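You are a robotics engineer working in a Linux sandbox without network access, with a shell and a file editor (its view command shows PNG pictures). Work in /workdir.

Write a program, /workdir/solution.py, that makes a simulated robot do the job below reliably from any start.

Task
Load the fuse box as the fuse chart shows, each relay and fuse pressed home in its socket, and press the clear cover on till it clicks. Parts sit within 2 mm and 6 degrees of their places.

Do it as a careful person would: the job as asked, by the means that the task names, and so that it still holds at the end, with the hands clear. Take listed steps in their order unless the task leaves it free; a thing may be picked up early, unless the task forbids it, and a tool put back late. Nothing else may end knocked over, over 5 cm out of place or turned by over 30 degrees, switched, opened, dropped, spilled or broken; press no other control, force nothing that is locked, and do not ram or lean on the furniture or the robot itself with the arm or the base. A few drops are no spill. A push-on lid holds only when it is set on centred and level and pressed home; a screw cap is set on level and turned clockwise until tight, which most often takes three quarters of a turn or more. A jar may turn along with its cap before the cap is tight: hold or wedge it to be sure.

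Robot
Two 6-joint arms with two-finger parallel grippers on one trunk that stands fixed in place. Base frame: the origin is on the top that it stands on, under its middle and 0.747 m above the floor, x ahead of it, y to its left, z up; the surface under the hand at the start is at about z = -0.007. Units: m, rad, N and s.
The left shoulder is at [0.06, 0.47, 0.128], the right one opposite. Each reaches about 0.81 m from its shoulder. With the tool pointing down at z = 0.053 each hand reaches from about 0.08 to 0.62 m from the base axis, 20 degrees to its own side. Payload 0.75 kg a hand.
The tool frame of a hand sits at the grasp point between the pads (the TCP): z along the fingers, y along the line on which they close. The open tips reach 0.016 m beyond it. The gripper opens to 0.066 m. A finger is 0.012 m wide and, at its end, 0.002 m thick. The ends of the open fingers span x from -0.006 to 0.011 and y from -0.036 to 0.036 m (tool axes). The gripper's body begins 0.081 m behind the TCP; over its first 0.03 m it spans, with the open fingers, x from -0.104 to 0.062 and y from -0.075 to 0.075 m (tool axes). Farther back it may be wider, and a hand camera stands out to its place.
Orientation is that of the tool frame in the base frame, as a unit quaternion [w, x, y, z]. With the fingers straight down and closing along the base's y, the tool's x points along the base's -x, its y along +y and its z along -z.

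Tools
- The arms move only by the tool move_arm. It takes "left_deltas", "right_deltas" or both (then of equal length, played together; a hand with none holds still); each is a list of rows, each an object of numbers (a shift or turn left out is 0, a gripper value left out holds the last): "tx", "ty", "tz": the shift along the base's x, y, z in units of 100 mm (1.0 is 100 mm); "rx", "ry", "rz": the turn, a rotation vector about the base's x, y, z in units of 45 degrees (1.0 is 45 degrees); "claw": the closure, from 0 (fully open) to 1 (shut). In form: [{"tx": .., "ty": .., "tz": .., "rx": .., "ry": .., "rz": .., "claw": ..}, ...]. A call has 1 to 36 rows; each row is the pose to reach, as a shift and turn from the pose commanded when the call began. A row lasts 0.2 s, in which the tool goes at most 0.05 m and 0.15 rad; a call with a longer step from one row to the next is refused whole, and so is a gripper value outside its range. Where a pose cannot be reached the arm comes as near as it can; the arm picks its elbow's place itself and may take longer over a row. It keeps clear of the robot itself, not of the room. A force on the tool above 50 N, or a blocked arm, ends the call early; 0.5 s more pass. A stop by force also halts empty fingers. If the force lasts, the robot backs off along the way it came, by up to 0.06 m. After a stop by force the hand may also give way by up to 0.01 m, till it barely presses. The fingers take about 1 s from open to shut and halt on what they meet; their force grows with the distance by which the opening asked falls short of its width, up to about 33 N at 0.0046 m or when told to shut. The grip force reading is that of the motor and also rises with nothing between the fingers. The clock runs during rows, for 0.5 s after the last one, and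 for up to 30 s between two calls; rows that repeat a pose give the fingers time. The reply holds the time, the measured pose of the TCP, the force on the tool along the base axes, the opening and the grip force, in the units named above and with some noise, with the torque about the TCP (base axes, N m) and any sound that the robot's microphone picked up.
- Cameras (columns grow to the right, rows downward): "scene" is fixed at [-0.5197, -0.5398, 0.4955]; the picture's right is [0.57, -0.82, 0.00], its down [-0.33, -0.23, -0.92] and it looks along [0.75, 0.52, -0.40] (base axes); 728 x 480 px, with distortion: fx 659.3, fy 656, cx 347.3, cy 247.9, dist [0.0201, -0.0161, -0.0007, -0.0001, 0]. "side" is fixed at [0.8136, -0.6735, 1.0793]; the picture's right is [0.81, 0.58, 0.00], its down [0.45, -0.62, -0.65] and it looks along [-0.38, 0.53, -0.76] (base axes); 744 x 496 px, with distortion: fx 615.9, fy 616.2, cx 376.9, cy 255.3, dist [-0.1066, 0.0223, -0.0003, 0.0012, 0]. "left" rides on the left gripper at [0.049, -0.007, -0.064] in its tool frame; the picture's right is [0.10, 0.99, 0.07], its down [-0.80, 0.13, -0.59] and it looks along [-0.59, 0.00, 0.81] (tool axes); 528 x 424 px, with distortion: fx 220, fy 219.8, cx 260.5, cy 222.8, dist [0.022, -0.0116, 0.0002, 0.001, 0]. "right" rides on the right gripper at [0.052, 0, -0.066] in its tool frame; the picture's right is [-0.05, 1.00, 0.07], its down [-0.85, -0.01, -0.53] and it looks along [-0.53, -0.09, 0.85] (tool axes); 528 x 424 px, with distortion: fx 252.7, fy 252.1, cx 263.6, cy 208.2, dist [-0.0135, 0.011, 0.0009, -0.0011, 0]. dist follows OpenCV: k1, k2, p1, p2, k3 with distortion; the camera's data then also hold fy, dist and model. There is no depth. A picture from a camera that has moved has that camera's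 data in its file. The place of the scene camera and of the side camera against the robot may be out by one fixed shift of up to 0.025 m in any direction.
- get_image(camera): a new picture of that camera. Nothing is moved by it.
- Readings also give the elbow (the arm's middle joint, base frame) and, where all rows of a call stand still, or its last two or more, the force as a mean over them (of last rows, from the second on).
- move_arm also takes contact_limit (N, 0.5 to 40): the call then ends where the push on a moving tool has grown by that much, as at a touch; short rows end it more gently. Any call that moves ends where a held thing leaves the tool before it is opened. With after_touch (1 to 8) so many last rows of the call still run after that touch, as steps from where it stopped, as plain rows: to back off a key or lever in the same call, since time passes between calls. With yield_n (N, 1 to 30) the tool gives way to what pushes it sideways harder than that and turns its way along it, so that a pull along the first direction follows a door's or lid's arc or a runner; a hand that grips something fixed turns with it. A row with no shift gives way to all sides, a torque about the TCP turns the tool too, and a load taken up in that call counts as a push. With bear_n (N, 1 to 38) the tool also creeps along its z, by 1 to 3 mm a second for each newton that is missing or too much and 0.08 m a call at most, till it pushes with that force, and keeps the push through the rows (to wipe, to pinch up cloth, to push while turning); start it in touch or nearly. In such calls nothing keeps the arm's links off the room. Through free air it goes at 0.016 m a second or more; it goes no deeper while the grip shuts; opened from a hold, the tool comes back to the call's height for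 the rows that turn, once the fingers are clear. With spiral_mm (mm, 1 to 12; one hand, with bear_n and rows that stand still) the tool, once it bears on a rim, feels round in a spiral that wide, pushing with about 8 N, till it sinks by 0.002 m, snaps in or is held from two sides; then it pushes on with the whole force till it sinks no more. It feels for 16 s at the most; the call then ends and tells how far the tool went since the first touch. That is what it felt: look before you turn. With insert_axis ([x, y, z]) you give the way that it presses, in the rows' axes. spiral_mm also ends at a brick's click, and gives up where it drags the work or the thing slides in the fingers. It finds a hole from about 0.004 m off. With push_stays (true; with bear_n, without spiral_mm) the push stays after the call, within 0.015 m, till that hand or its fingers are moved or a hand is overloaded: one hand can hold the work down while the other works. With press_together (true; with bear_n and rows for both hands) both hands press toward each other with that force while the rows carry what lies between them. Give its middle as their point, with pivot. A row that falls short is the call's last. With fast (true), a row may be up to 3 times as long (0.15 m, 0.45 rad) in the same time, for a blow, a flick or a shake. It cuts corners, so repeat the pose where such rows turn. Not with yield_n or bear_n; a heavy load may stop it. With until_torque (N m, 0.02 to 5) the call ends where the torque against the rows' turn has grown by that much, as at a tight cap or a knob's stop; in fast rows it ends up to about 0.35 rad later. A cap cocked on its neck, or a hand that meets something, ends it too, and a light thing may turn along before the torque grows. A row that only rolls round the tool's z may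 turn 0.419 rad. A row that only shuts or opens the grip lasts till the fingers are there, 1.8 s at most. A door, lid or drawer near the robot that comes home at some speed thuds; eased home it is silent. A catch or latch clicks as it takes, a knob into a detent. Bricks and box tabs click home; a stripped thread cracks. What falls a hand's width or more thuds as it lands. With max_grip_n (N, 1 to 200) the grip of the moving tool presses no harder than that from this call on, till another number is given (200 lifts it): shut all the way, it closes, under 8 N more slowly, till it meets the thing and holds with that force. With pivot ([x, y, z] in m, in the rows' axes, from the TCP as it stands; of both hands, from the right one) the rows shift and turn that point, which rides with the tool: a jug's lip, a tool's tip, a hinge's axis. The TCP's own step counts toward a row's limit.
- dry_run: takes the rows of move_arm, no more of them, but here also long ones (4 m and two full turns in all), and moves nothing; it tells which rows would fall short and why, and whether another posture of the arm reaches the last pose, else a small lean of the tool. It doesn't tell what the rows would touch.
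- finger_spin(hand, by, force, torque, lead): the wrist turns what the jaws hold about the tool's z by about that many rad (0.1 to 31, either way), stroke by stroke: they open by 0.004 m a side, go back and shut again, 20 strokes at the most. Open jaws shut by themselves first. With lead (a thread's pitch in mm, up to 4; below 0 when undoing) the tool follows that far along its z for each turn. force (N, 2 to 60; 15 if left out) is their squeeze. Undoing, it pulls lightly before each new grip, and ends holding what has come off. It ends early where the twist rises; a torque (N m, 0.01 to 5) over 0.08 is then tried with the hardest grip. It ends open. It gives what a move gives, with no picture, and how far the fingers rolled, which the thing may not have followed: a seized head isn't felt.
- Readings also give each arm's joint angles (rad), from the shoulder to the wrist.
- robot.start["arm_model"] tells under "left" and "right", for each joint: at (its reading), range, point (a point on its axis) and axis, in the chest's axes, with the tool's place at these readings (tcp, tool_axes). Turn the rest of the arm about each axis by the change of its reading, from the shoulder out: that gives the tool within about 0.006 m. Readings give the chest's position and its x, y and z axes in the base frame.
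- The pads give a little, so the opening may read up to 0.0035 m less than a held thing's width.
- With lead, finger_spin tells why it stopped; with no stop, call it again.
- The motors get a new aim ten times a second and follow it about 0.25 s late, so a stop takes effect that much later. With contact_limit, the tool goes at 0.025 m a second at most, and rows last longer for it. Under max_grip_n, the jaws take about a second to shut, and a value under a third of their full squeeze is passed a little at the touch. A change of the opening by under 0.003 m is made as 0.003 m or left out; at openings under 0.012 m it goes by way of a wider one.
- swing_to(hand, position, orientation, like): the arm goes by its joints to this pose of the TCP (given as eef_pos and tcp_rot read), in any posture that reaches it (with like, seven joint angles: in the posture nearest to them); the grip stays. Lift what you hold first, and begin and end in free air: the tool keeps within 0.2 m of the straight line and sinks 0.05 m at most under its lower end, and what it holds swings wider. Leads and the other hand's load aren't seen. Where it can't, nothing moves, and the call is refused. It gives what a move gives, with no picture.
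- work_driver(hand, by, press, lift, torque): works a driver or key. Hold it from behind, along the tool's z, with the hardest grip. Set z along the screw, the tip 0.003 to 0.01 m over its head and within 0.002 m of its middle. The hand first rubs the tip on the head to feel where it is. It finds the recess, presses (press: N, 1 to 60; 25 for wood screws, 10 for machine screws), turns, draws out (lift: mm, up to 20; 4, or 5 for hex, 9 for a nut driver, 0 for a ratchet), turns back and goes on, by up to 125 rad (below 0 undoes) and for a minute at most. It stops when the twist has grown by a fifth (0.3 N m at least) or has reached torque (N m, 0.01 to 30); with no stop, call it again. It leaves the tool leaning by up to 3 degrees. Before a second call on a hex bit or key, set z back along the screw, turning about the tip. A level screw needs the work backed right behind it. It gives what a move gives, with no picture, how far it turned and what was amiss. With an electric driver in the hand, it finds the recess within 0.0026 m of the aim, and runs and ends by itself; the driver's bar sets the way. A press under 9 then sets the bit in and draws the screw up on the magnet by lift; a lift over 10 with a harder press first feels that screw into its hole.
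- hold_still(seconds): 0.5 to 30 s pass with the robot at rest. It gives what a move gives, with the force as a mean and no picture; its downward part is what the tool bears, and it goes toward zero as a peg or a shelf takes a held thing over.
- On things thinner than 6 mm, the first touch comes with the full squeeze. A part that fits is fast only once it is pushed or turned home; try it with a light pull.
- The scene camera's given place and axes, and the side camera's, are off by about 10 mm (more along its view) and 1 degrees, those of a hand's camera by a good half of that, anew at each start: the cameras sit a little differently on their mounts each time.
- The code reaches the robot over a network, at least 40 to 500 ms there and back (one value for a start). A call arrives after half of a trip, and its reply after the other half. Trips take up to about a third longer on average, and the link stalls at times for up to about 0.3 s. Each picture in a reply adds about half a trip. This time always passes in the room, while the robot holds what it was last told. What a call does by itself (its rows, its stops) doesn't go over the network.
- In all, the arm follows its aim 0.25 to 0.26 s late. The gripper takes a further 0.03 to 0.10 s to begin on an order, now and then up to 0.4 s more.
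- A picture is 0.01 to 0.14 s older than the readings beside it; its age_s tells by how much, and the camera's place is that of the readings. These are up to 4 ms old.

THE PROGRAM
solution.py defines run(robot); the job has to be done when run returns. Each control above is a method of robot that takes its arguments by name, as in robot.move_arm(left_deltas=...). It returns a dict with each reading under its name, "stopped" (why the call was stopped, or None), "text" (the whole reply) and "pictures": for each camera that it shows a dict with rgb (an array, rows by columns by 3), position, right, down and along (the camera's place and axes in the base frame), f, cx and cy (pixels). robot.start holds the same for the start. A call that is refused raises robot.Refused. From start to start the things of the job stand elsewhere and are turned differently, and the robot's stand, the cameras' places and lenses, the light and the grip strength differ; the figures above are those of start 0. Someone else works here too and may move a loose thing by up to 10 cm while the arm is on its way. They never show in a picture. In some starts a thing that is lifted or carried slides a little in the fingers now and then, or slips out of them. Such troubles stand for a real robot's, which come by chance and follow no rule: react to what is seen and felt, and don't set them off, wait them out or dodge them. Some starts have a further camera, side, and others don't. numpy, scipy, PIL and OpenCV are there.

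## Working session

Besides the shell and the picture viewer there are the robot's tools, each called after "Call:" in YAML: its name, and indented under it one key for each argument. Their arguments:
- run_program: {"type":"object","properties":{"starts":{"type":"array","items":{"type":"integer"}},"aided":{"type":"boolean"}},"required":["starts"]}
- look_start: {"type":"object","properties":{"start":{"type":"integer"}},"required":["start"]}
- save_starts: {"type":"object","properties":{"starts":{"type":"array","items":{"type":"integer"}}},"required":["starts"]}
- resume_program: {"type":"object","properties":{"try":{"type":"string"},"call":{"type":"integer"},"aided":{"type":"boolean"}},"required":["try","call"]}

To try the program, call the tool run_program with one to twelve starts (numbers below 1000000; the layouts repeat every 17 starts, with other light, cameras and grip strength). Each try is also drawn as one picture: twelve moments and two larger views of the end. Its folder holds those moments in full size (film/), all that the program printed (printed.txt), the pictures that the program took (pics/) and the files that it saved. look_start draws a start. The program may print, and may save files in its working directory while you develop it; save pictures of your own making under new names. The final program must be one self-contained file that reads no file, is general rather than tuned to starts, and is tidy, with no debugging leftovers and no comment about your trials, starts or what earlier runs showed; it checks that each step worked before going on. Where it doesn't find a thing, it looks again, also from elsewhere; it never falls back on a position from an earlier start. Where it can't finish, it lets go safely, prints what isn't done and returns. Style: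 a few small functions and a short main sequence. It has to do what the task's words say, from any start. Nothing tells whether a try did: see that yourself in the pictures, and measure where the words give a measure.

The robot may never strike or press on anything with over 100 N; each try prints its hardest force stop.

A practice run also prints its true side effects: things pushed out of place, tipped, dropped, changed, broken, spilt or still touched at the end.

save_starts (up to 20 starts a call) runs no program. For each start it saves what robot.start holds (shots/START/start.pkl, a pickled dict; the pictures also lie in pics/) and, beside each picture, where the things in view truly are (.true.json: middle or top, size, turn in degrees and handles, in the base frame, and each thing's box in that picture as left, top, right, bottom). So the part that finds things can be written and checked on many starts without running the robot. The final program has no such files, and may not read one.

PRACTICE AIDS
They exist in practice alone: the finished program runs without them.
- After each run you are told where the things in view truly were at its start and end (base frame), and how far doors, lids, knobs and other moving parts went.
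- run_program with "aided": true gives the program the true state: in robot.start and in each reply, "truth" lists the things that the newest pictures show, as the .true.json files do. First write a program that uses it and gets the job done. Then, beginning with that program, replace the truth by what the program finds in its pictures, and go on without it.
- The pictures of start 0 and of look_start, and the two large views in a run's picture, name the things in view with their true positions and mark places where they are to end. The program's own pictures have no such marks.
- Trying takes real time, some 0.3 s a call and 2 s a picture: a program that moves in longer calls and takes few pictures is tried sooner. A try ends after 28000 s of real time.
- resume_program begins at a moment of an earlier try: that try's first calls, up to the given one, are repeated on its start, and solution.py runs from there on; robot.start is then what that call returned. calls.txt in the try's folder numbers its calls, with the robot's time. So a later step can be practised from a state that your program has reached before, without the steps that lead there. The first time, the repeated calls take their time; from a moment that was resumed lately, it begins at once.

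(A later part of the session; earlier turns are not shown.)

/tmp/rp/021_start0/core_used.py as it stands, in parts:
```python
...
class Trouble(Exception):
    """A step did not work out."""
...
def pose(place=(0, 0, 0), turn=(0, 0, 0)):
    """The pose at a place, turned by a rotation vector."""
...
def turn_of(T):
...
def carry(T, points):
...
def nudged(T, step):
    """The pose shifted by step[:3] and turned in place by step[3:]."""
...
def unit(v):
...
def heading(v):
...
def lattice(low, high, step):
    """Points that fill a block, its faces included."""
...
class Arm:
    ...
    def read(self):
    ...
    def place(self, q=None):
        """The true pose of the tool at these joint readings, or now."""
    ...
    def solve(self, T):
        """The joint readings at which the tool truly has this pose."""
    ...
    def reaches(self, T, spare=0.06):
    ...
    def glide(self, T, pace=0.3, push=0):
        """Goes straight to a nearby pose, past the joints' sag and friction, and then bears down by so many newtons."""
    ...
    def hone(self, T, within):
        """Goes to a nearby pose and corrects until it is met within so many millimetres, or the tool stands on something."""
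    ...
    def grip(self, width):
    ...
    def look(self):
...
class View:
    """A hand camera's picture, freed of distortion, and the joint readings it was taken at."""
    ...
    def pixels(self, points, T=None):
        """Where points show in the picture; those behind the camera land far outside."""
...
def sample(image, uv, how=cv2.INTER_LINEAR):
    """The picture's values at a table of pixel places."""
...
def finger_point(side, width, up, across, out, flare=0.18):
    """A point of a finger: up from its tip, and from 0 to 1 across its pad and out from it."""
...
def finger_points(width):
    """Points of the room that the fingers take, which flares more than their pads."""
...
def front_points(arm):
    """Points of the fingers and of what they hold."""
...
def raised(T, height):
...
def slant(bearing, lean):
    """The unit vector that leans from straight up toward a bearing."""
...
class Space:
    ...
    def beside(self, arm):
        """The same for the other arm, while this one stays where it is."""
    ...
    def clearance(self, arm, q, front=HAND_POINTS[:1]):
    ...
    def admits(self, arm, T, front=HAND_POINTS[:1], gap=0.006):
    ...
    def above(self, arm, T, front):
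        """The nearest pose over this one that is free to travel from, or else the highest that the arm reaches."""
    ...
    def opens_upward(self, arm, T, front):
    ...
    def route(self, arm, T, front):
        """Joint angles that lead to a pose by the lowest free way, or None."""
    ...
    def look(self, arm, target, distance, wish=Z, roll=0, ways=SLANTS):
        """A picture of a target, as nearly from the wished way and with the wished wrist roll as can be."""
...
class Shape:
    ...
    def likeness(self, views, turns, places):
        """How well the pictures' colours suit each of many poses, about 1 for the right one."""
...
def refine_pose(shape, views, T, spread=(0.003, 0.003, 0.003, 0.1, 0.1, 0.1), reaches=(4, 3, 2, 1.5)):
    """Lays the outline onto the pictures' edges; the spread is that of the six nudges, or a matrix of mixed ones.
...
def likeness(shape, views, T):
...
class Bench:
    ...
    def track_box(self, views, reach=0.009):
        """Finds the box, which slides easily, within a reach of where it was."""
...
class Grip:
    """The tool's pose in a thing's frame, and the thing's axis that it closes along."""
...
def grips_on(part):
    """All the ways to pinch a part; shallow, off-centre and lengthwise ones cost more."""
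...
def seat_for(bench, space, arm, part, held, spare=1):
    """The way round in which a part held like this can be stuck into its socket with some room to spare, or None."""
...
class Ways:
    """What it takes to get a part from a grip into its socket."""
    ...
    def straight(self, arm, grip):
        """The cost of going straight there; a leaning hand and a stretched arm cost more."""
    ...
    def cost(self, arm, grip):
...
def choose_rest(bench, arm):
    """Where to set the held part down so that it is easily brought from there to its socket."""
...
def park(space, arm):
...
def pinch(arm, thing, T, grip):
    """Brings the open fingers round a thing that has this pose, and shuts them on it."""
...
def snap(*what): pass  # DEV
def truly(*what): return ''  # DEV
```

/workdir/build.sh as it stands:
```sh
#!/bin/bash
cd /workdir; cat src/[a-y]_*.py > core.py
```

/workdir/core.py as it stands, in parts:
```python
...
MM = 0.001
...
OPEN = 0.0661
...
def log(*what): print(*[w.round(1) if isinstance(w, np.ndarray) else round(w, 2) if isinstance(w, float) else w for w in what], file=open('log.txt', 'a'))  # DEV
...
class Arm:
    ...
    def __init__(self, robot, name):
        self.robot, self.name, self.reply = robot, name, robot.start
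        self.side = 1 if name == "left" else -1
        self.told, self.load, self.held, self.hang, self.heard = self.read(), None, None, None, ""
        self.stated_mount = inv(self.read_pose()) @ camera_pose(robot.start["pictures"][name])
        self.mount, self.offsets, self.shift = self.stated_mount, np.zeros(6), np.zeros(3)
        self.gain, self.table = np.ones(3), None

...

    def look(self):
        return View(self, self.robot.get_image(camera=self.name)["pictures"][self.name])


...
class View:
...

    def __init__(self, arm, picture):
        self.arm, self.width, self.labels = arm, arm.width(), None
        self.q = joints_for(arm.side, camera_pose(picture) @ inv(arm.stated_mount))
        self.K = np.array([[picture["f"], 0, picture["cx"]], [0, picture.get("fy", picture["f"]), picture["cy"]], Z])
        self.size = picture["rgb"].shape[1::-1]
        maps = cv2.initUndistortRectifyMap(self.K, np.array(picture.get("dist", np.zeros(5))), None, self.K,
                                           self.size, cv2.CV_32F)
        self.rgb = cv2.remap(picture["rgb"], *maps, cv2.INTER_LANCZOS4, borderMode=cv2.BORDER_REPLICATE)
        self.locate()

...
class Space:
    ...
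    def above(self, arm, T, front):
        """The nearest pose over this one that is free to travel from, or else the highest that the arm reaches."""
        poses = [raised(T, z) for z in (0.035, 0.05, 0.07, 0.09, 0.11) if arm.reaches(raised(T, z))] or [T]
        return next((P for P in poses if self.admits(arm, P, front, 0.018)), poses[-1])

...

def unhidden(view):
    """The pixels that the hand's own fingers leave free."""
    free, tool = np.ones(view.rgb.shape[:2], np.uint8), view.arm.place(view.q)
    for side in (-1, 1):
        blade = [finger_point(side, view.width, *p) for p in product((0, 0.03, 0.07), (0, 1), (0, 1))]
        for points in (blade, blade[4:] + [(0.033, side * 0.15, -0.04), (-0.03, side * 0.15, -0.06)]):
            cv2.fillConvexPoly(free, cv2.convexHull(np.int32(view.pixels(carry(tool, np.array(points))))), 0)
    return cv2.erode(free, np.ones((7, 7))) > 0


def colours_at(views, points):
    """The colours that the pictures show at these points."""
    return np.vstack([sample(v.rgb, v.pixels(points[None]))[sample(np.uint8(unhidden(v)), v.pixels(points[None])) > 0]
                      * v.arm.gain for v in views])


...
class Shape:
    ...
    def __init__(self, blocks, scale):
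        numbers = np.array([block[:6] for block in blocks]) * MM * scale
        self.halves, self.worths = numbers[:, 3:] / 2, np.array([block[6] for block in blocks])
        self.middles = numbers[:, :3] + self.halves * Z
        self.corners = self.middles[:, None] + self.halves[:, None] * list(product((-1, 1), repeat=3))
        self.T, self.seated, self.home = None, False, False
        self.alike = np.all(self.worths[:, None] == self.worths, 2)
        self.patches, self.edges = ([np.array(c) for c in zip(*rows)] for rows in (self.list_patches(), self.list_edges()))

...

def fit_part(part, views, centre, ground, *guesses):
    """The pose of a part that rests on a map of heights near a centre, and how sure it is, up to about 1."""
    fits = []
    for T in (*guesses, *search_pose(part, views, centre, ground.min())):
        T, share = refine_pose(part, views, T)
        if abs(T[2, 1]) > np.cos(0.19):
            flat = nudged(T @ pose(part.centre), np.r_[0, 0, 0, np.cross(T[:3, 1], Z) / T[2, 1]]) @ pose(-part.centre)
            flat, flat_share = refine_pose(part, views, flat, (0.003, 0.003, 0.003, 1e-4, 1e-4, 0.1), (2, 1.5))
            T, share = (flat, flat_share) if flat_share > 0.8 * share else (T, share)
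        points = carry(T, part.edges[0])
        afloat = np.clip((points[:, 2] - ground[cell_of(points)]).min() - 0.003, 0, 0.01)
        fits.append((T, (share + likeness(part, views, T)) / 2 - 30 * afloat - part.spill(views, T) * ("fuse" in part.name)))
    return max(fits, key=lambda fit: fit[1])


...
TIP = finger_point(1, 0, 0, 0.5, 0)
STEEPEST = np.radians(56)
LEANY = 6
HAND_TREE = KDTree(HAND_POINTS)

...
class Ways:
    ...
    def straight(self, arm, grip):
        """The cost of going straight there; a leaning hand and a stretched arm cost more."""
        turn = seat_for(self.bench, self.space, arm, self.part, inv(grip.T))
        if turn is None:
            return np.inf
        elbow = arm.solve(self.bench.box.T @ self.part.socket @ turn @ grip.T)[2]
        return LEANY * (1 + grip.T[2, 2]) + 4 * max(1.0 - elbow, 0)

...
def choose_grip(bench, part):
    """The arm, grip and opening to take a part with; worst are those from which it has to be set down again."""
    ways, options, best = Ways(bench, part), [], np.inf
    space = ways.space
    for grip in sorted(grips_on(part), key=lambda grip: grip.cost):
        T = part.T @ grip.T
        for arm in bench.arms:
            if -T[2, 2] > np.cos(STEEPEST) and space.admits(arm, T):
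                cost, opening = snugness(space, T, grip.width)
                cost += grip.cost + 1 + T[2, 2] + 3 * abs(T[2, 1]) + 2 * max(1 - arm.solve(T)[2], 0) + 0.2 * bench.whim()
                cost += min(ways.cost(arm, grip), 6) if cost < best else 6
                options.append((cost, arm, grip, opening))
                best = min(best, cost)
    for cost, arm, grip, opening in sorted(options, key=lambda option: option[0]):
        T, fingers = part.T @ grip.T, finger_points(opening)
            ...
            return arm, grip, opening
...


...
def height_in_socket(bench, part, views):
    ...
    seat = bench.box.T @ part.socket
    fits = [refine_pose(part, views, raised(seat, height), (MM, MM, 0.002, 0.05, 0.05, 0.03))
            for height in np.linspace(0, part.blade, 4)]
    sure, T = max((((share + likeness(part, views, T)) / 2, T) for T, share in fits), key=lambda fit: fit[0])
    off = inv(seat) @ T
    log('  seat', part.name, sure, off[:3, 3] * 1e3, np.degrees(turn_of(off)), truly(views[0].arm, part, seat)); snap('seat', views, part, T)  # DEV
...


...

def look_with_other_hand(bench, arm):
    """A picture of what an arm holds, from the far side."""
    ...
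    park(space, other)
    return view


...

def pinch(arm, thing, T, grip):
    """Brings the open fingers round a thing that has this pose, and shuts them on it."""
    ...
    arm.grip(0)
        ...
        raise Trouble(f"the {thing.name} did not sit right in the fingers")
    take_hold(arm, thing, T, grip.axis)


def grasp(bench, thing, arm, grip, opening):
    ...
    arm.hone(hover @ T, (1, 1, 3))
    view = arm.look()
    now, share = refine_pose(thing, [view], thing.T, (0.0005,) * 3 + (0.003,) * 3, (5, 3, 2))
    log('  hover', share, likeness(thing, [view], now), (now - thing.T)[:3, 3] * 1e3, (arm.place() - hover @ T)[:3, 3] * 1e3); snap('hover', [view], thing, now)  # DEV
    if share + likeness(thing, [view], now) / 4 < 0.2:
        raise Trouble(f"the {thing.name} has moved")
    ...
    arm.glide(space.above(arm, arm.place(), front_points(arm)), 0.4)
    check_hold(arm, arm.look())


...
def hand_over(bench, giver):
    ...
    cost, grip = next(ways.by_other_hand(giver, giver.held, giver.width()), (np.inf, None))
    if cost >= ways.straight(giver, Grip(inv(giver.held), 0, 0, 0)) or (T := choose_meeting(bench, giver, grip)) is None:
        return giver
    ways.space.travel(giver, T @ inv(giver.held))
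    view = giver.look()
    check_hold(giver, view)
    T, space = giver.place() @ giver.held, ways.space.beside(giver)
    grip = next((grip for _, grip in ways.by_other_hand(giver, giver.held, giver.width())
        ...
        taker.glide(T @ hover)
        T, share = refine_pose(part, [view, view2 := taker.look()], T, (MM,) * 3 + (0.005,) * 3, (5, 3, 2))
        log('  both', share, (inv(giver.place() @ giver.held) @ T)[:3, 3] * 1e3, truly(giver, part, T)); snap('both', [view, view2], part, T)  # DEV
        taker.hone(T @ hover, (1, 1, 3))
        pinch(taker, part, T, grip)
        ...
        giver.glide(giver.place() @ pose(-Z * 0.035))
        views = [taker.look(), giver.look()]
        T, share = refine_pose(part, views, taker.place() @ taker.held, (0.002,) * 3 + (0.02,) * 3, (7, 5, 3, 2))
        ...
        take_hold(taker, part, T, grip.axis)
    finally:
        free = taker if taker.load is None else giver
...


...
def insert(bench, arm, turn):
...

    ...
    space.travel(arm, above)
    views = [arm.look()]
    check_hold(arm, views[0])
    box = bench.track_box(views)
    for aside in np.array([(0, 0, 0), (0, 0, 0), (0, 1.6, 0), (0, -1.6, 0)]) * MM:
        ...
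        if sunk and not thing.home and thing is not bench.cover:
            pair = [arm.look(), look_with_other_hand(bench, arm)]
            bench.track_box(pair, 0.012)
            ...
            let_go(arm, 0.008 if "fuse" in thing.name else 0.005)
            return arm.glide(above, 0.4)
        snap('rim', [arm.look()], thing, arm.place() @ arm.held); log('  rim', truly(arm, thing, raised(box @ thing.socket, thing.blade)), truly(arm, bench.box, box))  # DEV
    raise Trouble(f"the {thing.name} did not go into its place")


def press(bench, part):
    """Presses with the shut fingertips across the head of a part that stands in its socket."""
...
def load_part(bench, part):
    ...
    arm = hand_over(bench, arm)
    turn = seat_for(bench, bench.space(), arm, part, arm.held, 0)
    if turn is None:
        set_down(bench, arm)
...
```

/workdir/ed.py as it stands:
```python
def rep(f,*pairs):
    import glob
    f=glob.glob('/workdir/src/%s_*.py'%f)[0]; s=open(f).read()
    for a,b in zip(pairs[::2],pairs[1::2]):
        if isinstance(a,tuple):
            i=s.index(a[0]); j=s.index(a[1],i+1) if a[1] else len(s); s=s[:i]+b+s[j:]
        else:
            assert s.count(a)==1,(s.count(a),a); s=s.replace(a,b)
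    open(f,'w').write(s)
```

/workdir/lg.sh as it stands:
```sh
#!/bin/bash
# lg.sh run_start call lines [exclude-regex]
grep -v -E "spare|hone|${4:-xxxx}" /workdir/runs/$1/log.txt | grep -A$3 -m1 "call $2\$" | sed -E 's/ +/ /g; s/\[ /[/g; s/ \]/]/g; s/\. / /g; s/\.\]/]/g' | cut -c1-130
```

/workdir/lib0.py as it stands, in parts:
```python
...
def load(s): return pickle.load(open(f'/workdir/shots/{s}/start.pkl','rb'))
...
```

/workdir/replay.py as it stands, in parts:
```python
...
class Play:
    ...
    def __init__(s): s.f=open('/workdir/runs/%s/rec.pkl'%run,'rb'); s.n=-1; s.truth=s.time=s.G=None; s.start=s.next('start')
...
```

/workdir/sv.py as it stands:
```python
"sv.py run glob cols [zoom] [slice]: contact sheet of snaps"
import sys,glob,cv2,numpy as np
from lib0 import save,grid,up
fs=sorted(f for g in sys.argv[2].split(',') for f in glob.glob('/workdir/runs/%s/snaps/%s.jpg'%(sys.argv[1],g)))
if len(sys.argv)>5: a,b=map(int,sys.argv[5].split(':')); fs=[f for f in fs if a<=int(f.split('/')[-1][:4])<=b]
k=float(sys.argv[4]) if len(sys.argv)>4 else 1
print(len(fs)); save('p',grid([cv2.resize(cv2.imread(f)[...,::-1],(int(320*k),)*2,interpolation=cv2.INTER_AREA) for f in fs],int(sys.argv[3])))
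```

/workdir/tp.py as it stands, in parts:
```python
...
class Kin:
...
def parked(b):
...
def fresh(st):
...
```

```bash
cd /workdir && rm runs/021_start0/data.pkl; cat > a.py <<'E'
from ed import rep
rep('d','''        poses = [raised(T, z) for z in (0.035, 0.05, 0.07, 0.09, 0.11) if arm.reaches(raised(T, z))] or [T]
''','''        poses = [raised(T, z) for z in (0.035, 0.05, 0.07, 0.09, 0.11)]
        poses = [P for P in poses if arm.reaches(P) and abs(arm.solve(P) - arm.solve(T)).max() < 0.8] or [T]
''')
rep('b','''    def look(self):
        return View(self, self.robot.get_image(camera=self.name)["pictures"][self.name])''','''    def look(self, *others):
        """A picture, in which the fingers of other arms may show."""
        return View(self, self.robot.get_image(camera=self.name)["pictures"][self.name], others)''',
'''    def __init__(self, arm, picture):
        self.arm, self.width, self.labels = arm, arm.width(), None
''','''    def __init__(self, arm, picture, others=()):
        self.arm, self.width, self.labels = arm, arm.width(), None
        self.others = [(other.place(), other.width()) for other in others]
''','''        self.told, self.load, self.held, self.hang, self.heard = self.read(), None, None, None, ""
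''','''        self.told, self.heard = self.read(), ""
        self.load = self.held = self.last_seen = None
''')
rep('e',('def unhidden(','def colours_at'),'''def paint(view, bodies):
    """The pixels that convex bodies cover."""
    image = np.zeros(view.rgb.shape[:2], np.uint8)
    for points in bodies:
        cv2.fillConvexPoly(image, cv2.convexHull(np.int32(view.pixels(points).round())), 1)
    return image


def unhidden(view, margin=3):
    """The pixels that the fingers leave free."""
    tool, bodies = view.arm.place(view.q), []
    for (T, width), side in product([(tool, view.width), *view.others], (-1, 1)):
        blade = [finger_point(side, width + MM, *p) for p in product((0, 0.03, 0.07), (0, 1), (0, 1))]
        root = blade[4:] + [(0.033, side * 0.15, -0.04), (-0.03, side * 0.15, -0.06)] * (T is tool)
        bodies += [carry(T, np.array(blade)), carry(T, np.array(root))]
    return cv2.dilate(paint(view, bodies), np.ones((2 * margin + 1,) * 2)) == 0


''','''def fit_part(''','''def best_fit(part, views, guesses, spread):
    """The best of some guesses of a pose after refining, and how sure it is."""
    fits = [refine_pose(part, views, T, spread) for T in guesses]
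    return max(((T, (share + likeness(part, views, T)) / 2) for T, share in fits), key=lambda fit: fit[1])


def shift_between(first, second, thing, T, way):
    """How far a held thing, at a pose in one picture, has moved along a way in another, and how well the two match."""
    def strength(view):
        return np.sqrt(1 + norm(cv2.Sobel(cv2.GaussianBlur(np.sqrt(np.float32(view.rgb)), (0, 0), 0.8), -1, 0, 1), axis=2))
    mask = cv2.dilate(paint(first, carry(T, thing.corners[thing.opaque])), np.ones((5, 3))) & unhidden(first, 0)
    shifts, uv, centre = np.arange(-32, 33) * MM / 4, np.argwhere(mask)[None, :30000, ::-1], carry(T, thing.centre)
    if uv.size < 60:
        return 0, 0
    moves = first.pixels(centre + way * shifts[:, None]) - first.pixels(centre)
    before, after = sample(strength(first), uv), sample(strength(second), uv + moves[:, None])
    match = unit(after - after.mean(1, keepdims=True)) @ unit(before - before.mean())[0]
    best = np.argmax(match + 0.1 * (abs(shifts) < 0.6 * MM))
    return shifts[best], match[best]


def fit_part(''','''        self.T, self.seated, self.home = None, False, False
''','''        self.T, self.seated, self.home, self.opaque = None, False, False, self.worths.min(1) < 0
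''')
rep('g','LEANY = 6\n','','''        return LEANY * (1 + grip.T[2, 2]) + 4''','''        pivots = 0 if grip.axis else 14 if "fuse" in self.part.name else 4
        return (6 + pivots) * (1 + grip.T[2, 2]) + 4''','''a leaning hand and a stretched arm cost more."""''','''a stretched arm costs, and so does a lean, most where the part can pivot."""''',
'min(ways.cost(arm, grip), 6) if cost < best else 6','min(ways.cost(arm, grip), DETOUR) if cost < best else DETOUR','HAND_TREE = K','DETOUR = 6  # the cost of setting a part down and taking it anew\nHAND_TREE = K')
rep('h',('    fits = [refine_pose(part, views, raised(seat','    off = inv(seat)'),'''    guesses = [raised(seat, height) for height in np.linspace(0, part.blade, 4)]
    T, sure = best_fit(part, views, guesses, (MM, MM, 0.002, 0.05, 0.05, 0.03))
''',
('def look_with_other_hand','def pinch('),'''def look_with_both_hands(bench, arm):
    """Pictures of what an arm holds, by its own camera and by the other hand's."""
    space, other = bench.space().beside(arm), bench.other(arm)
    bearing = heading(3 * arm.place()[:3, 2] - bench.box.T[:3, 1] + Y * other.side / 2)
    view = space.look(other, carry(arm.place(), TIP), 0.18, slant(bearing, 0.8))
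    view.others = [(arm.place(), arm.width())]
    park(space, other)
    return [arm.look(), view]


# ---------------------------------------------------------------- handling things

def take_hold(arm, thing, T, view):
    """Notes that an arm holds a thing which has about this pose, squared between the pads."""
    held = inv(arm.place()) @ T
    axis = abs(held[1, :3]).argmax()
    arm.held = nudged(held, np.r_[0, 0, 0, np.cross(held[:3, axis], Y * np.sign(held[1, axis]))])
    ends = carry(arm.held, thing.corners)[..., 1]
    arm.held[1, 3] -= (ends.min() + ends.max()) / 2
    arm.load, arm.last_seen, thing.T = thing, view, None


def check_hold(arm):
    """Looks whether the held thing has slid in the fingers, and gives the picture.

    That only shows a shift across the line of sight, which is taken for a slide the way that the thing hung.
    """
    thing, first, view = arm.load, arm.last_seen, arm.look()
    tool = arm.place(first.q)
    across = unit(np.cross(Y, carry(arm.held, thing.centre) - arm.mount[:3, 3]))
    shift, match = shift_between(first, view, thing, tool @ arm.held, tool[:3, :3] @ across)
    snap('first', [first], thing, tool @ arm.held)  # DEV
    if abs(shift) > 0.6 * MM:
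        ways = -unit(np.linspace(tool[2, :3], arm.place()[2, :3], 7))
        slide = min((way * shift / (way @ across) for way in ways), key=lambda s: abs(norm(s) - 0.0035) + 0.006 * (s @ ways[3] < 0))
        arm.held = pose(slide if 1.1 * MM < abs(shift) and norm(slide) < 0.012 else across * shift) @ arm.held
    arm.last_seen = view
    log('  hold', float(match), shift * 1e3, 'SLID' * int(abs(shift) > 0.6 * MM), truly(arm, thing, arm.place() @ arm.held)); snap('hold', [view], thing, arm.place() @ arm.held)  # DEV
    if arm.width() < 0.002:
        raise Trouble(f"the {thing.name} has slipped out")
    return view


def sight_held(arm, views):
    """The pose of a held part by two hands' pictures."""
    guesses = [arm.place() @ arm.held @ pose(shift) for shift in lattice((-3, 0, -4), (3, 0, 4), 3) * MM]
    T, sure = best_fit(arm.load, views, guesses, (0.002,) * 3 + (0.015,) * 3)
    D = inv(arm.place() @ arm.held) @ T; log('  both', sure, D[:3, 3] * 1e3, np.degrees(turn_of(D)), truly(arm, arm.load, T)); snap('both', views, arm.load, T)  # DEV
    if sure < 0.3:
        raise Trouble(f"the {arm.load.name} is no longer held as it was")
    return T


''','    take_hold(arm, thing, T, grip.axis)\n','    take_hold(arm, thing, T, arm.look())\n',
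'''0.4)
    check_hold(arm, arm.look())''','''0.4)
    check_hold(arm)''','''    view = giver.look()
    check_hold(giver, view)
''','''    view = check_hold(giver)
''',('        T, share = refine_pose(part, [view, view2','        taker.hone(T @ hover'),'''        T = sight_held(giver, [view, taker.look(giver)])
''',('        views = [taker.look(), giver.look()]','    finally:'),'''        views = [taker.look(), giver.look(taker)]
        log('  taken')  # DEV
        take_hold(taker, part, sight_held(taker, views), views[0])
''','''    views = [arm.look()]
    check_hold(arm, views[0])
''','''    views = [check_hold(arm)]
''','''        view = arm.look()
        check_hold(arm, view)
        box, views = bench.track_box([view, *views], 0.0045 if views else 0.012), []
''','''        box = bench.track_box([check_hold(arm), *views], 0.0045)
''','''pair = [arm.look(), look_with_other_hand(bench, arm)]''','''pair = look_with_both_hands(bench, arm)''',
'''    raise Trouble(f"the {thing.name} did not go into its place")''','''        arm.glide(above, 0.4)
        views = [check_hold(arm)] if thing is bench.cover else look_with_both_hands(bench, arm)
        if thing is not bench.cover:
            take_hold(arm, thing, sight_held(arm, views), views[0])
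        box = bench.track_box(views[:1], 0.012)
    raise Trouble(f"the {thing.name} did not go into its place")''',
'''    turn = seat_for(bench, bench.space(), arm, part, arm.held, 0)
    if turn is None:''','''    turn = seat_for(bench, bench.space(), arm, part, arm.held, 0)
    if turn is None or not bench.setbacks and DETOUR < Ways(bench, part).straight(arm, Grip(inv(arm.held), 0, 0, abs(arm.held[1, :3]).argmax())) < np.inf:''',
'Grip(inv(giver.held), 0, 0, 0)','Grip(inv(giver.held), 0, 0, abs(giver.held[1, :3]).argmax())')
E
python a.py; ./build.sh; cat > a.py <<'E'
from tp import *
b=fresh(9); p=b.parts[12]
for q in b.parts[:12]: q.seated=True; q.T=b.box.T@q.socket
parked(b); sp=b.space(p); a=b.arms[1]; n=0
for g in grips_on(p):
    T=p.T@g.T; f=finger_points(.03)
    if -T[2,2]>np.cos(STEEPEST) and sp.admits(a,T) and g.cost<1:
        A=sp.above(a,T,f); print(np.degrees(np.arccos(-T[2,2])).round(), sp.opens_upward(a,raised(T,.01),f),a.solve(A).round(2),round(sp.clearance(a,a.solve(A),f),3),round(sp.clearance(a,a.solve(A),front_points(a)),3),sp.route(a,A,front_points(a)) is not None)
E
python a.py
```

```text
55.0 True [ 0.89  0.79  1.27 -1.2   0.67  1.65] 0.036 -0.037 False
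50.0 True [ 0.88  0.79  1.21 -1.    0.69  1.46] 0.036 -0.04 False
45.0 True [ 0.86  0.8   1.14 -0.82  0.74  1.28] 0.036 -0.041 False
40.0 True [ 0.84  0.82  1.05 -0.66  0.81  1.13] 0.036 -0.042 False
35.0 True [ 0.83  0.86  0.95 -0.52  0.91  1.  ] 0.036 -0.042 False
30.0 True [ 0.81  0.91  0.82 -0.41  1.02  0.89] 0.036 -0.043 False
25.0 True [ 0.79  0.98  0.65 -0.32  1.17  0.8 ] 0.025 -0.044 False
25.0 True [ 0.8   0.95  0.72 -0.33  1.13 -2.32] 0.035 -0.044 False
25.0 True [ 0.8   0.95  0.72 -0.33  1.13 -2.32] 0.037 -0.043 False
```

```bash
cd /workdir && cat > a.py <<'E'
from ed import rep
rep('d','''def front_points(arm):
    """Points of the fingers and of what they hold."""''','''def front_points(arm, width=None):
    """Points of the fingers, as they are or at another opening, and of what they hold."""''',
'[finger_points(arm.width()), *(carry','[finger_points(arm.width() if width is None else width), *(carry',
'np.vstack([front_points(arm), finger_points(width or 0)]))','front_points(arm, width))',
'def allows(self, arm, *poses):','def allows(self, arm, *poses, width=None):','poses[0], front_points(arm))','poses[0], front_points(arm, width))','self.allows(arm, T):','self.allows(arm, T, width=OPEN):')
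rep('g','space.above(arm, T, fingers), T):','space.above(arm, T, fingers), T, width=opening):')
E
python a.py; ./build.sh; export OMP_NUM_THREADS=1;  (python tp.py 9 0 > /tmp/o1 2>&1 & python tp.py 10 > /tmp/o2 2>&1; wait; cat /tmp/o1 /tmp/o2)
```

```text
9 17 l0H l(4,0)0H* lA0H l>l15H l30H l0H l0H r0H lA15H r0H rA^0 rA^30 r15H r15H r0H l>r0H cover r^10
0 19 l30H r0H l15H l0H l0H l30H l15H r>r15H l15H l15H r>rA0H r(2,1)0H lA15H r0H l0H r(1,4)15H cover r!10
10 16 r(2,1)0H l^55 l^45 r!45 l(3,0)^40 l15H l15H r0H lA2(5,1)15H l30H r0H r0H r15H r15H l15H r(1,4)30H cover r^35
```

Call:
run_program:
  starts: [7,9]
  aided: true

```text
start 7: the program ran to its end; ended at 1224 s after 901 calls; force stops 0; side effects: fb small12 is still touched; picture: runs/022_start7/film.png
truly, at the start (base frame, m): fuse box middle [0.307, 0.024, 0.021], turned -84.0 degrees; power relay middle [0.248, 0.441, 0.01], turned 55.0 degrees; micro relay middle [0.459, 0.063, 0.007], turned 122.0 degrees; power relay middle [0.153, 0.346, 0.01], turned -64.0 degrees; micro relay middle [0.506, 0.021, 0.007], turned -147.0 degrees; power relay middle [0.205, 0.233, 0.017], turned -103.0 degrees; large blade fuse middle [0.27, 0.277, 0.02], turned 90.0 degrees; large blade fuse middle [0.46, 0.193, 0.004], turned 147.0 degrees; large blade fuse middle [0.157, 0.195, 0.004], turned 105.0 degrees; large blade fuse middle [0.399, 0.303, 0.004], turned -61.0 degrees; large blade fuse middle [0.182, 0.065, 0.004], turned 78.0 degrees; small blade fuse middle [0.506, -0.065, 0.002], turned 87.0 degrees; small blade fuse middle [0.172, -0.194, 0.002], turned 154.0 degrees; small blade fuse middle [0.402, 0.062, 0.002], turned 179.0 degrees; small blade fuse middle [0.16, -0.049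, 0.002], turned 14.0 degrees; small blade fuse middle [0.246, -0.224, 0.012], turned 180.0 degrees
truly, at the end (base frame, m): fuse box middle [0.305, 0.019, 0.021], turned -82.0 degrees; power relay middle [0.348, 0.025, 0.05], turned 98.0 degrees; micro relay middle [0.342, 0.063, 0.049], turned -82.0 degrees; power relay middle [0.337, 0.101, 0.05], turned 98.0 degrees; micro relay middle [0.353, -0.012, 0.049], turned 98.0 degrees; power relay middle [0.358, -0.05, 0.05], turned -82.0 degrees; large blade fuse middle [0.295, 0.095, 0.046], turned 98.0 degrees; large blade fuse middle [0.3, 0.057, 0.046], turned 98.0 degrees; large blade fuse middle [0.305, 0.019, 0.047], turned -82.0 degrees; large blade fuse middle [0.31, -0.018, 0.047], turned -82.0 degrees; large blade fuse middle [0.315, -0.056, 0.046], turned -82.0 degrees; small blade fuse middle [0.506, -0.065, 0.002], turned 87.0 degrees; small blade fuse middle [0.26, 0.061, 0.04], turned -82.0 degrees; small blade fuse middle [0.27, -0.468, 0.184], turned -180.0 degrees; small blade fuse middle [0.16, -0.049, 0.002], turned 14.0 degrees; small blade fuse middle [0.246, -0.224, 0.012], turned 180.0 degrees
calibration rms 0.17 21
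roll [-0.2 -0.1 -0.6] 2.2
roll [ 0.3  0.1 -0.6] -2.9
time 1223.7 not home: [12, 13, 14, 15, 16]

start 9: the program ran to its end; ended at 1084 s after 705 calls; force stops 0; side effects: fb large9 is still touched; picture: runs/022_start9/film.png
truly, at the start (base frame, m): fuse box middle [0.368, 0.018, 0.013], turned 87.0 degrees; power relay middle [0.232, 0.227, 0.003], turned 30.0 degrees; micro relay middle [0.483, 0.222, 0.0], turned 69.0 degrees; power relay middle [0.388, 0.396, 0.006], turned 176.0 degrees; micro relay middle [0.416, 0.368, 0.009], turned -94.0 degrees; power relay middle [0.449, 0.219, 0.008], turned -157.0 degrees; large blade fuse middle [0.519, 0.094, -0.003], turned 107.0 degrees; large blade fuse middle [0.271, 0.395, 0.003], turned -16.0 degrees; large blade fuse middle [0.183, 0.031, -0.003], turned -112.0 degrees; large blade fuse middle [0.165, 0.35, -0.003], turned 26.0 degrees; large blade fuse middle [0.161, -0.021, -0.003], turned 158.0 degrees; small blade fuse middle [0.492, -0.03, -0.005], turned -118.0 degrees; small blade fuse middle [0.173, -0.122, -0.005], turned 175.0 degrees; small blade fuse middle [0.562, -0.053, -0.005], turned 94.0 degrees; small blade fuse middle [0.339, -0.412, -0.005], turned -71.0 degrees; small blade fuse middle [0.107, -0.221, 0.004], turned -42.0 degrees
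truly, at the end (base frame, m): fuse box middle [0.364, 0.009, 0.013], turned 88.0 degrees; power relay middle [0.319, -0.064, 0.042], turned 88.0 degrees; micro relay middle [0.323, 0.048, 0.041], turned -92.0 degrees; power relay middle [0.324, 0.086, 0.042], turned -92.0 degrees; micro relay middle [0.32, -0.027, 0.041], turned 88.0 degrees; power relay middle [0.322, 0.011, 0.042], turned -92.0 degrees; large blade fuse middle [0.361, -0.066, 0.039], turned -92.0 degrees; large blade fuse middle [0.362, -0.028, 0.039], turned 88.0 degrees; large blade fuse middle [0.364, 0.01, 0.039], turned 88.0 degrees; large blade fuse middle [0.365, 0.047, 0.039], turned -92.0 degrees; large blade fuse middle [0.268, 0.47, 0.189], turned -180.0 degrees; small blade fuse middle [0.492, -0.03, -0.005], turned -118.0 degrees; small blade fuse middle [0.173, -0.122, -0.005], turned 175.0 degrees; small blade fuse middle [0.562, -0.053, -0.005], turned 94.0 degrees; small blade fuse middle [0.339, -0.412, -0.005], turned -71.0 degrees; small blade fuse middle [0.107, -0.221, 0.004], turned -42.0 degrees
calibration rms 0.12 24
roll [-0.   0.8 -0.3] 3.1
roll [ 0.4  0.6 -0.5] -2.3
time 1083.6 not home: [9, 10, 11, 12, 13, 14, 15, 16]
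```

```bash
cd /workdir; python sm.py 022 all; for s in 7 9; do grep "^  hold" runs/022_start$s/log.txt | awk '{printf "%s/%s ", $2,$3}'; echo; grep "^  both" runs/022_start$s/log.txt | sed -E 's/ +/ /g; s/\[ /[/g; s/ \]/]/g; s/tilt.*//; s/ both (\S+).*true/\1/' | tr '\n' ' '; echo; done
```

```text
== 022_start7
blapow@82 ggHr/ggHo!22; gremic@267 ggHo!31; blapow@319 ggHo!39; gremic@366 go!31; blapow@400 ggHo!39; oralar@451 go!31; yellar@496 ggHo!39; blular@544 ggHo!22; grelar@594 ggHo!39; redlar@646 ggHo!39; redsma@694 ggHo!22; gresma@752 ggHo!31; blusma@804 ggHoooo <all fuse did not go into its place>/ < place to set blue small fuse down>/ < place to set blue small fuse down>/ < place to set blue small fuse down>/ < place to set blue small fuse down>
== 022_start9
blapow@82 ggHo!31; gremic@129 ggHo!31; blapow@174 ggHo!31; gremic@217 ggHo!31; blapow@263 ggHo!31; oralar@307 ggHo <e fuse is no longer held as it was>/rggHo!22; yellar@424 ####ggHoo!39; blular@499 ggHo!22; grelar@545 ggHo!31; redlar@611 ggHoooo <rge fuse did not go into its place>/ <o place to set red large fuse down>/ <o place to set red large fuse down>/ <o place to set red large fuse down>/ <o place to set red large fuse down>
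0.93/0.0 0.88/0.0 0.92/0.0 0.74/-0.25 0.7/0.0 0.9/0.0 0.88/0.0 0.86/0.0 0.83/0.0 0.84/0.0 0.95/0.0 0.81/0.0 0.72/0.0 0.79/0.0 0.84/0.0 0.88/0.25 0.98/0.0 0.94/0.0 0.85/0.0 0.76/0.0 0.93/0.0 0.87/0.0 0.81/0.25 0.95/0.0 0.95/0.0 0.86/0.0 0.82/0.0 0.85/0.0 0.93/0.0 0.71/0.0 0.88/0.0 0.88/0.0 0.86/0.0 0.72/0.25 0.78/0.0 0.86/0.0 0.94/0.0 0.83/0.0 0.87/0.0 0.92/0.0 0.8/0.0 0.73/0.0 0.71/0.0 0.81/0.0 0.86/0.0 0.55/0.25 0.78/0.0 0.75/0.0 0.91/0.0 0.61/0.0 0.69/0.0 0.78/0.0 0.74/0.0 0.73/0.0 0.72/0.0 
0.54 [0 -1 -1]  0.62 [0 -1 -1]  0.54 [-2 1 0]  0.51 [-2 0 -1]  0.53 [-2 1 0]  0.49 [-2 -1 -1]  0.58 [0 -1 -1]  0.56 [0 0 0]  0.64 [1 -1 0]  0.53 [0 0 0]  0.57 [1 1 0]  0.54 [0 1 0]  0.52 [1 0 0]  0.5 [1 1 0]  0.51 [1 0 -1]  0.41 [0 0 -1]  0.51 [1 0 0]  0.43 [1 1 0]   both 0.53 [0.5 -1.1 0.1] [0.1 -0.1 -0.] | none  both 0.36 [-0.3 0.1 -0.4] [0. -0.3 0.1] | none 0.52 [-2 1 0]  0.39 [-1 0 0]  0.54 [0 -1 -1]  0.42 [0 -1 -1]  0.38 [-4 1 -6]  0.33 [-6 1 -9]  0.41 [-7 1 -10]  0.38 [-4 0 -7]  
0.89/0.0 0.75/0.0 0.75/0.0 0.78/0.0 0.79/0.0 0.75/0.25 0.79/0.0 0.71/-0.25 0.82/0.0 0.66/0.25 0.91/0.0 0.94/0.0 0.92/0.0 0.88/0.0 0.89/0.0 0.91/0.0 0.88/0.0 0.85/-0.25 0.78/0.0 0.81/0.0 0.94/0.0 0.86/0.0 0.73/0.0 0.81/0.0 0.92/0.0 0.82/0.25 0.85/0.0 0.85/0.0 0.93/0.0 0.81/-0.25 0.86/0.0 0.94/0.0 0.88/0.0 0.94/0.0 0.72/0.25 0.59/0.0 0.61/0.0 0.73/0.0 0.69/-0.25 0.69/0.0 0.78/0.0 0.95/0.0 0.77/0.0 0.73/0.0 0.91/0.0 0.87/0.0 0.84/0.0 0.72/0.0 
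0.54 [0 0 0]  0.55 [0 -1 -2]  0.67 [1 0 0]  0.57 [1 0 0]  0.57 [1 0 -1]  0.57 [1 0 0]  0.6 [2 0 1]  0.56 [2 -1 0]  0.47 [0 -1 0]  0.5 [1 1 1]  0.54 [1 1 1]  0.42 [1 0 1]  0.25 [2 0 -3]  0.59 [1 0 0]  0.45 [1 -1 0]  0.62 [1 0 0]  0.58 [1 0 0]  0.43 [-1 1 -1]  0.5 [0 -1 0]  0.49 [0 0 0]  0.48 [0 0 0]  0.46 [0 0 0]  0.56 [1 1 0]  0.34 [1 1 0]  0.36 [-3 0 -5]  0.39 [-3 1 -10]  0.37 [-4 1 -12]  0.4 [-7 1 -16]  
```

```bash
cd /workdir && ./lg.sh 022_start7 804 34 "dry|  box" | tail -n +12; ./lg.sh 022_start9 611 30 "dry|  box"| tail -n +12;  ./lg.sh 022_start9 307 32 "dry|  box|examine"| tail -n +12| head -16; grep -m3 STOP runs/022_start9/log.txt | cut -c1-250
```

```text
 width -0.98 30.9
 taken
 both 0.42 [-0.3 0.3 0.2] [-0.1 0.1 0.1] | true [0 -1 -1] tilt 15/14
 hold 0.69 0.0 | true [1 0 -1] tilt 0/0
 hold 0.78 0.0 | true [0 0 -2] tilt 1/1
 over [-0.1 -0.4 2.2] [-0.2 -0.3 0.2] | box [0 0 0]
 push 0 [-0.2 1.7 0.2] [-0.3 -0.3 9.3] 
 push 12 [-0.2 1.1 0.5] [4.5 12.6 8.1] 
 push 22 [0.2 0.6 -0.4] [-0.8 0.7 16.8] 
 rim | true [0 0 -2] tilt 1/0 | box [1 0 0]
 both 0.38 [3.7 -0.1 3.9] [-0.2 0 0.1] | true [-4 1 -6] tilt 0/0
 hold 0.74 0.0 | true [-3 0 -6] tilt 0/0
 over [-1.2 0.8 5] [0.5 0.3 0.1] | box [0 0 0]
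 push 0 [1.2 2.1 4.9] [-1.2 -3.7 16.4] 
 push 12 [0.9 1.6 4.9] [2.5 3.9 17.7] 
 push 22 [0.7 1.6 4.8] [4 9.2 25.1] 
 rim | true [-5 1 0] tilt 0/0 | box [0 0 0]
 both 0.33 [2.9 0.1 4.3] [-0.2 0 0.1] | true [-6 1 -9] tilt 1/0
 hold 0.73 0.0 | true [-6 0 -9] tilt 0/1
 over [-2.3 2.6 9.1] [0.1 0.8 -0.5] | box [0 0 0]
 push 0 [1.4 3.8 9.1] [-0.5 -0.1 21.3] 
 push 12 [1.5 3.9 9] [0.7 1.6 14.1] 
 push 22 [-1.8 -1.8 9.2] [0.9 6.3 14.1] 
 rim | true [-4 -1 1] tilt 2/0 | box [0 0 0]
 width -0.87 20.7
 taken
 both 0.34 [0.3 -0.8 -0] [0.2 -0.3 -0] | true [1 1 0] tilt 15/15
 hold 0.73 0.0 | true [1 0 0] tilt 0/0
 hold 0.91 0.0 | true [1 0 1] tilt 0/0
 over [0.3 0.2 2.4] [0 0 -0] | box [0 0 0]
 push 0 [1 -0.6 -0.7] [-0.3 2.2 8.8] 
 push 12 [0.9 -0.7 -0.8] [0.1 2.4 17] 
 push 22 [0.9 -0.6 -0.9] [6.4 -5.1 28.3] 
 rim | true [0 -1 0] tilt 1/1 | box [0 0 0]
 both 0.36 [4.1 -0.7 5.5] [0.6 0.1 0] | true [-3 0 -5] tilt 0/1
 hold 0.87 0.0 | true [-3 0 -5] tilt 0/0
 over [-0.7 -0.5 4.7] [-0.2 0.2 -0.2] | box [0 0 0]
 push 0 [0.3 -0.5 4.7] [0.7 -0.2 20.5] 
 push 12 [0.7 -0.9 4.7] [-2.7 3.6 18.8] 
 push 22 [0.2 -0.5 4.7] [4.6 -5.7 15.2] 
 rim | true [-3 0 -1] tilt 1/0 | box [0 0 0]
 both 0.39 [0.7 -1 5.6] [-0.1 0 0] | true [-3 1 -10] tilt 0/0
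 hold 0.84 0.0 | true [-3 1 -11] tilt 0/0
 over [-0.8 0.8 9.6] [-0.5 0.5 0.1] | box [0 0 -1]
 width -0.87 21.0
 taken
 both 0.42 [0.4 0.7 0.1] [-0.1 -0 -0.2] | true [1 0 1] tilt 14/15
 hold 0.73 0.0 | true [3 0 1] tilt 0/0
 hold 0.81 0.0 | true [2 0 0] tilt 1/1
 over [-0.4 -0.3 3.3] [0.3 -0.1 -0.1] | box [1 0 0]
 push 0 [1.2 0.9 -0.7] [-0.4 -0.1 7.3] 
 push 12 [1.1 0.8 -0.9] [-1 -0.5 16.3] 
 push 22 [0.9 0.8 -0.9] [3 4.2 27.6] 
 rim | true [3 -1 0] tilt 0/0 | box [1 0 0]
 both 0.25 [1.1 0.1 3.7] [-0.2 -0 -0.1] | true [2 0 -3] tilt 1/0
 TROUBLE the orange large fuse is no longer held as it was
orange large fuse 600.5 call 376
 rest [202.3 -46.4 16.8]
 grip left axis 0 cost 1.01 -0.39 lean 15.0 B 11.0
 hover 0.86 0.98 [-0.1 0.5 0] [-0.5 -0.2 0.6]
  STOP None ["left hand out of reach, approached as far as the arm can: row 6 (row 6: the arm would meet the robot's body; short by 0.004 m and 0.0 rad)"]
  STOP None ["left hand out of reach, approached as far as the arm can: row 2 (row 2: the arm would meet the robot's body; short by 0.009 m and 0.0 rad)"]
  STOP None ["left hand out of reach, approached as far as the arm can: row 2 (row 2: the arm would meet the robot's body; short by 0.008 m and 0.0 rad)"]
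```

```bash
cd /workdir && python sv.py 022_start9 "*both*,*rim*" 7 0.75 335:376 && cp v/p.png v/p1.png && python sv.py 022_start9 "*both*,*rim*" 7 0.75 625:662 && cp v/p.png v/p2.png && python sv.py 022_start7 "*both*,*rim*" 7 0.75 815:860 && python - <<'E'
import cv2,numpy as np
I=[cv2.imread('/workdir/v/%s.png'%f) for f in ('p1','p2','p')]; w=max(i.shape[1] for i in I)
cv2.imwrite('/workdir/v/a.png',np.vstack([np.pad(i,((0,0),(0,w-i.shape[1]),(0,0))) for i in I]))
E
```

```text
7
7
7
```

View /workdir/v/a.png

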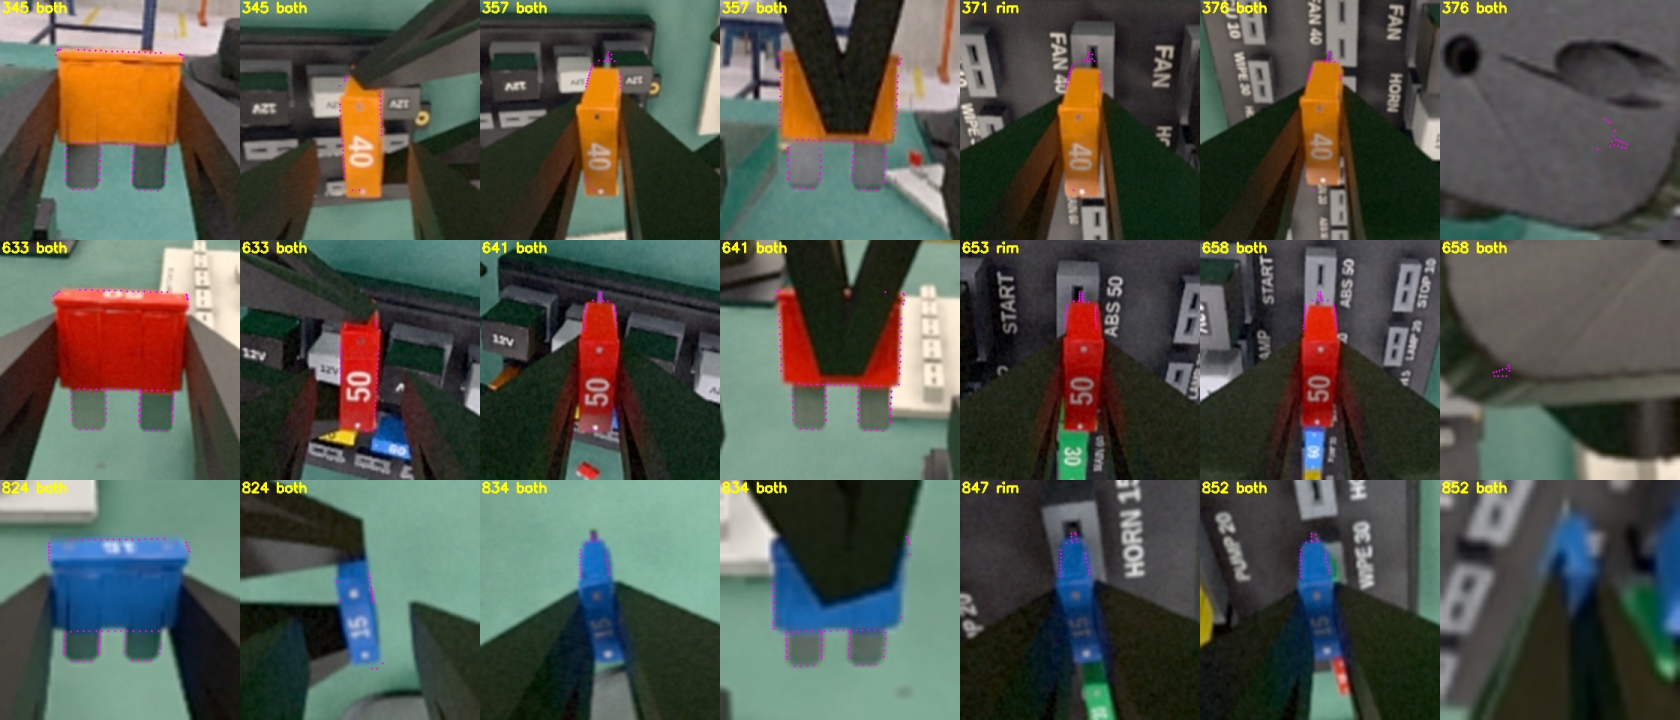

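```bash
cd /workdir && ls runs/022_start9/s*.pkl runs/022_start7/s*.pkl | sed 's/.*start//' | tr '\n' ' '; cat > a.py <<'E'
from tp import *
import glob
for st in (9,7):
    f=sorted(glob.glob('runs/022_start%d/s[0-9]*.pkl'%st),key=lambda s:(len(s),s))[-2]; b=pickle.load(open(f,'rb'))
    for a in b.arms: a.robot=Kin()
    a=[a for a in b.arms if a.load][0]; sp=b.space()
    print(a.name,a.read().round(2),sp.clearance(a,a.read(),front_points(a)))
    try: print(choose_rest(b,a))
    except Trouble as e: print(e)
E
python a.py; tail -n 300 runs/022_start9/log.txt | uniq -c | tail -8
```

```text
7/s267.pkl 7/s319.pkl 7/s366.pkl 7/s400.pkl 7/s451.pkl 7/s496.pkl 7/s544.pkl 7/s594.pkl 7/s646.pkl 7/s694.pkl 7/s752.pkl 7/s804.pkl 7/s82.pkl 7/s900.pkl 7/s901.pkl 9/s129.pkl 9/s174.pkl 9/s217.pkl 9/s263.pkl 9/s307.pkl 9/s424.pkl 9/s499.pkl 9/s545.pkl 9/s611.pkl 9/s704.pkl 9/s705.pkl 9/s82.pkl left [-0.9   0.52  1.26 -0.01  1.36  0.66] 0.04804821951704848
no place to set the red large fuse down
right [ 1.15  0.54  1.25  0.14  1.12 -0.55] 0.034561757551576214
no place to set the blue small fuse down
      1 red large fuse 1069.7 call 704
      1   TROUBLE no place to set the red large fuse down
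      1 red large fuse 1069.7 call 704
      1   TROUBLE no place to set the red large fuse down
      1 red large fuse 1069.7 call 704
      1   TROUBLE no place to set the red large fuse down
      1 red large fuse 1069.7 call 704
      1   TROUBLE no place to set the red large fuse down
```

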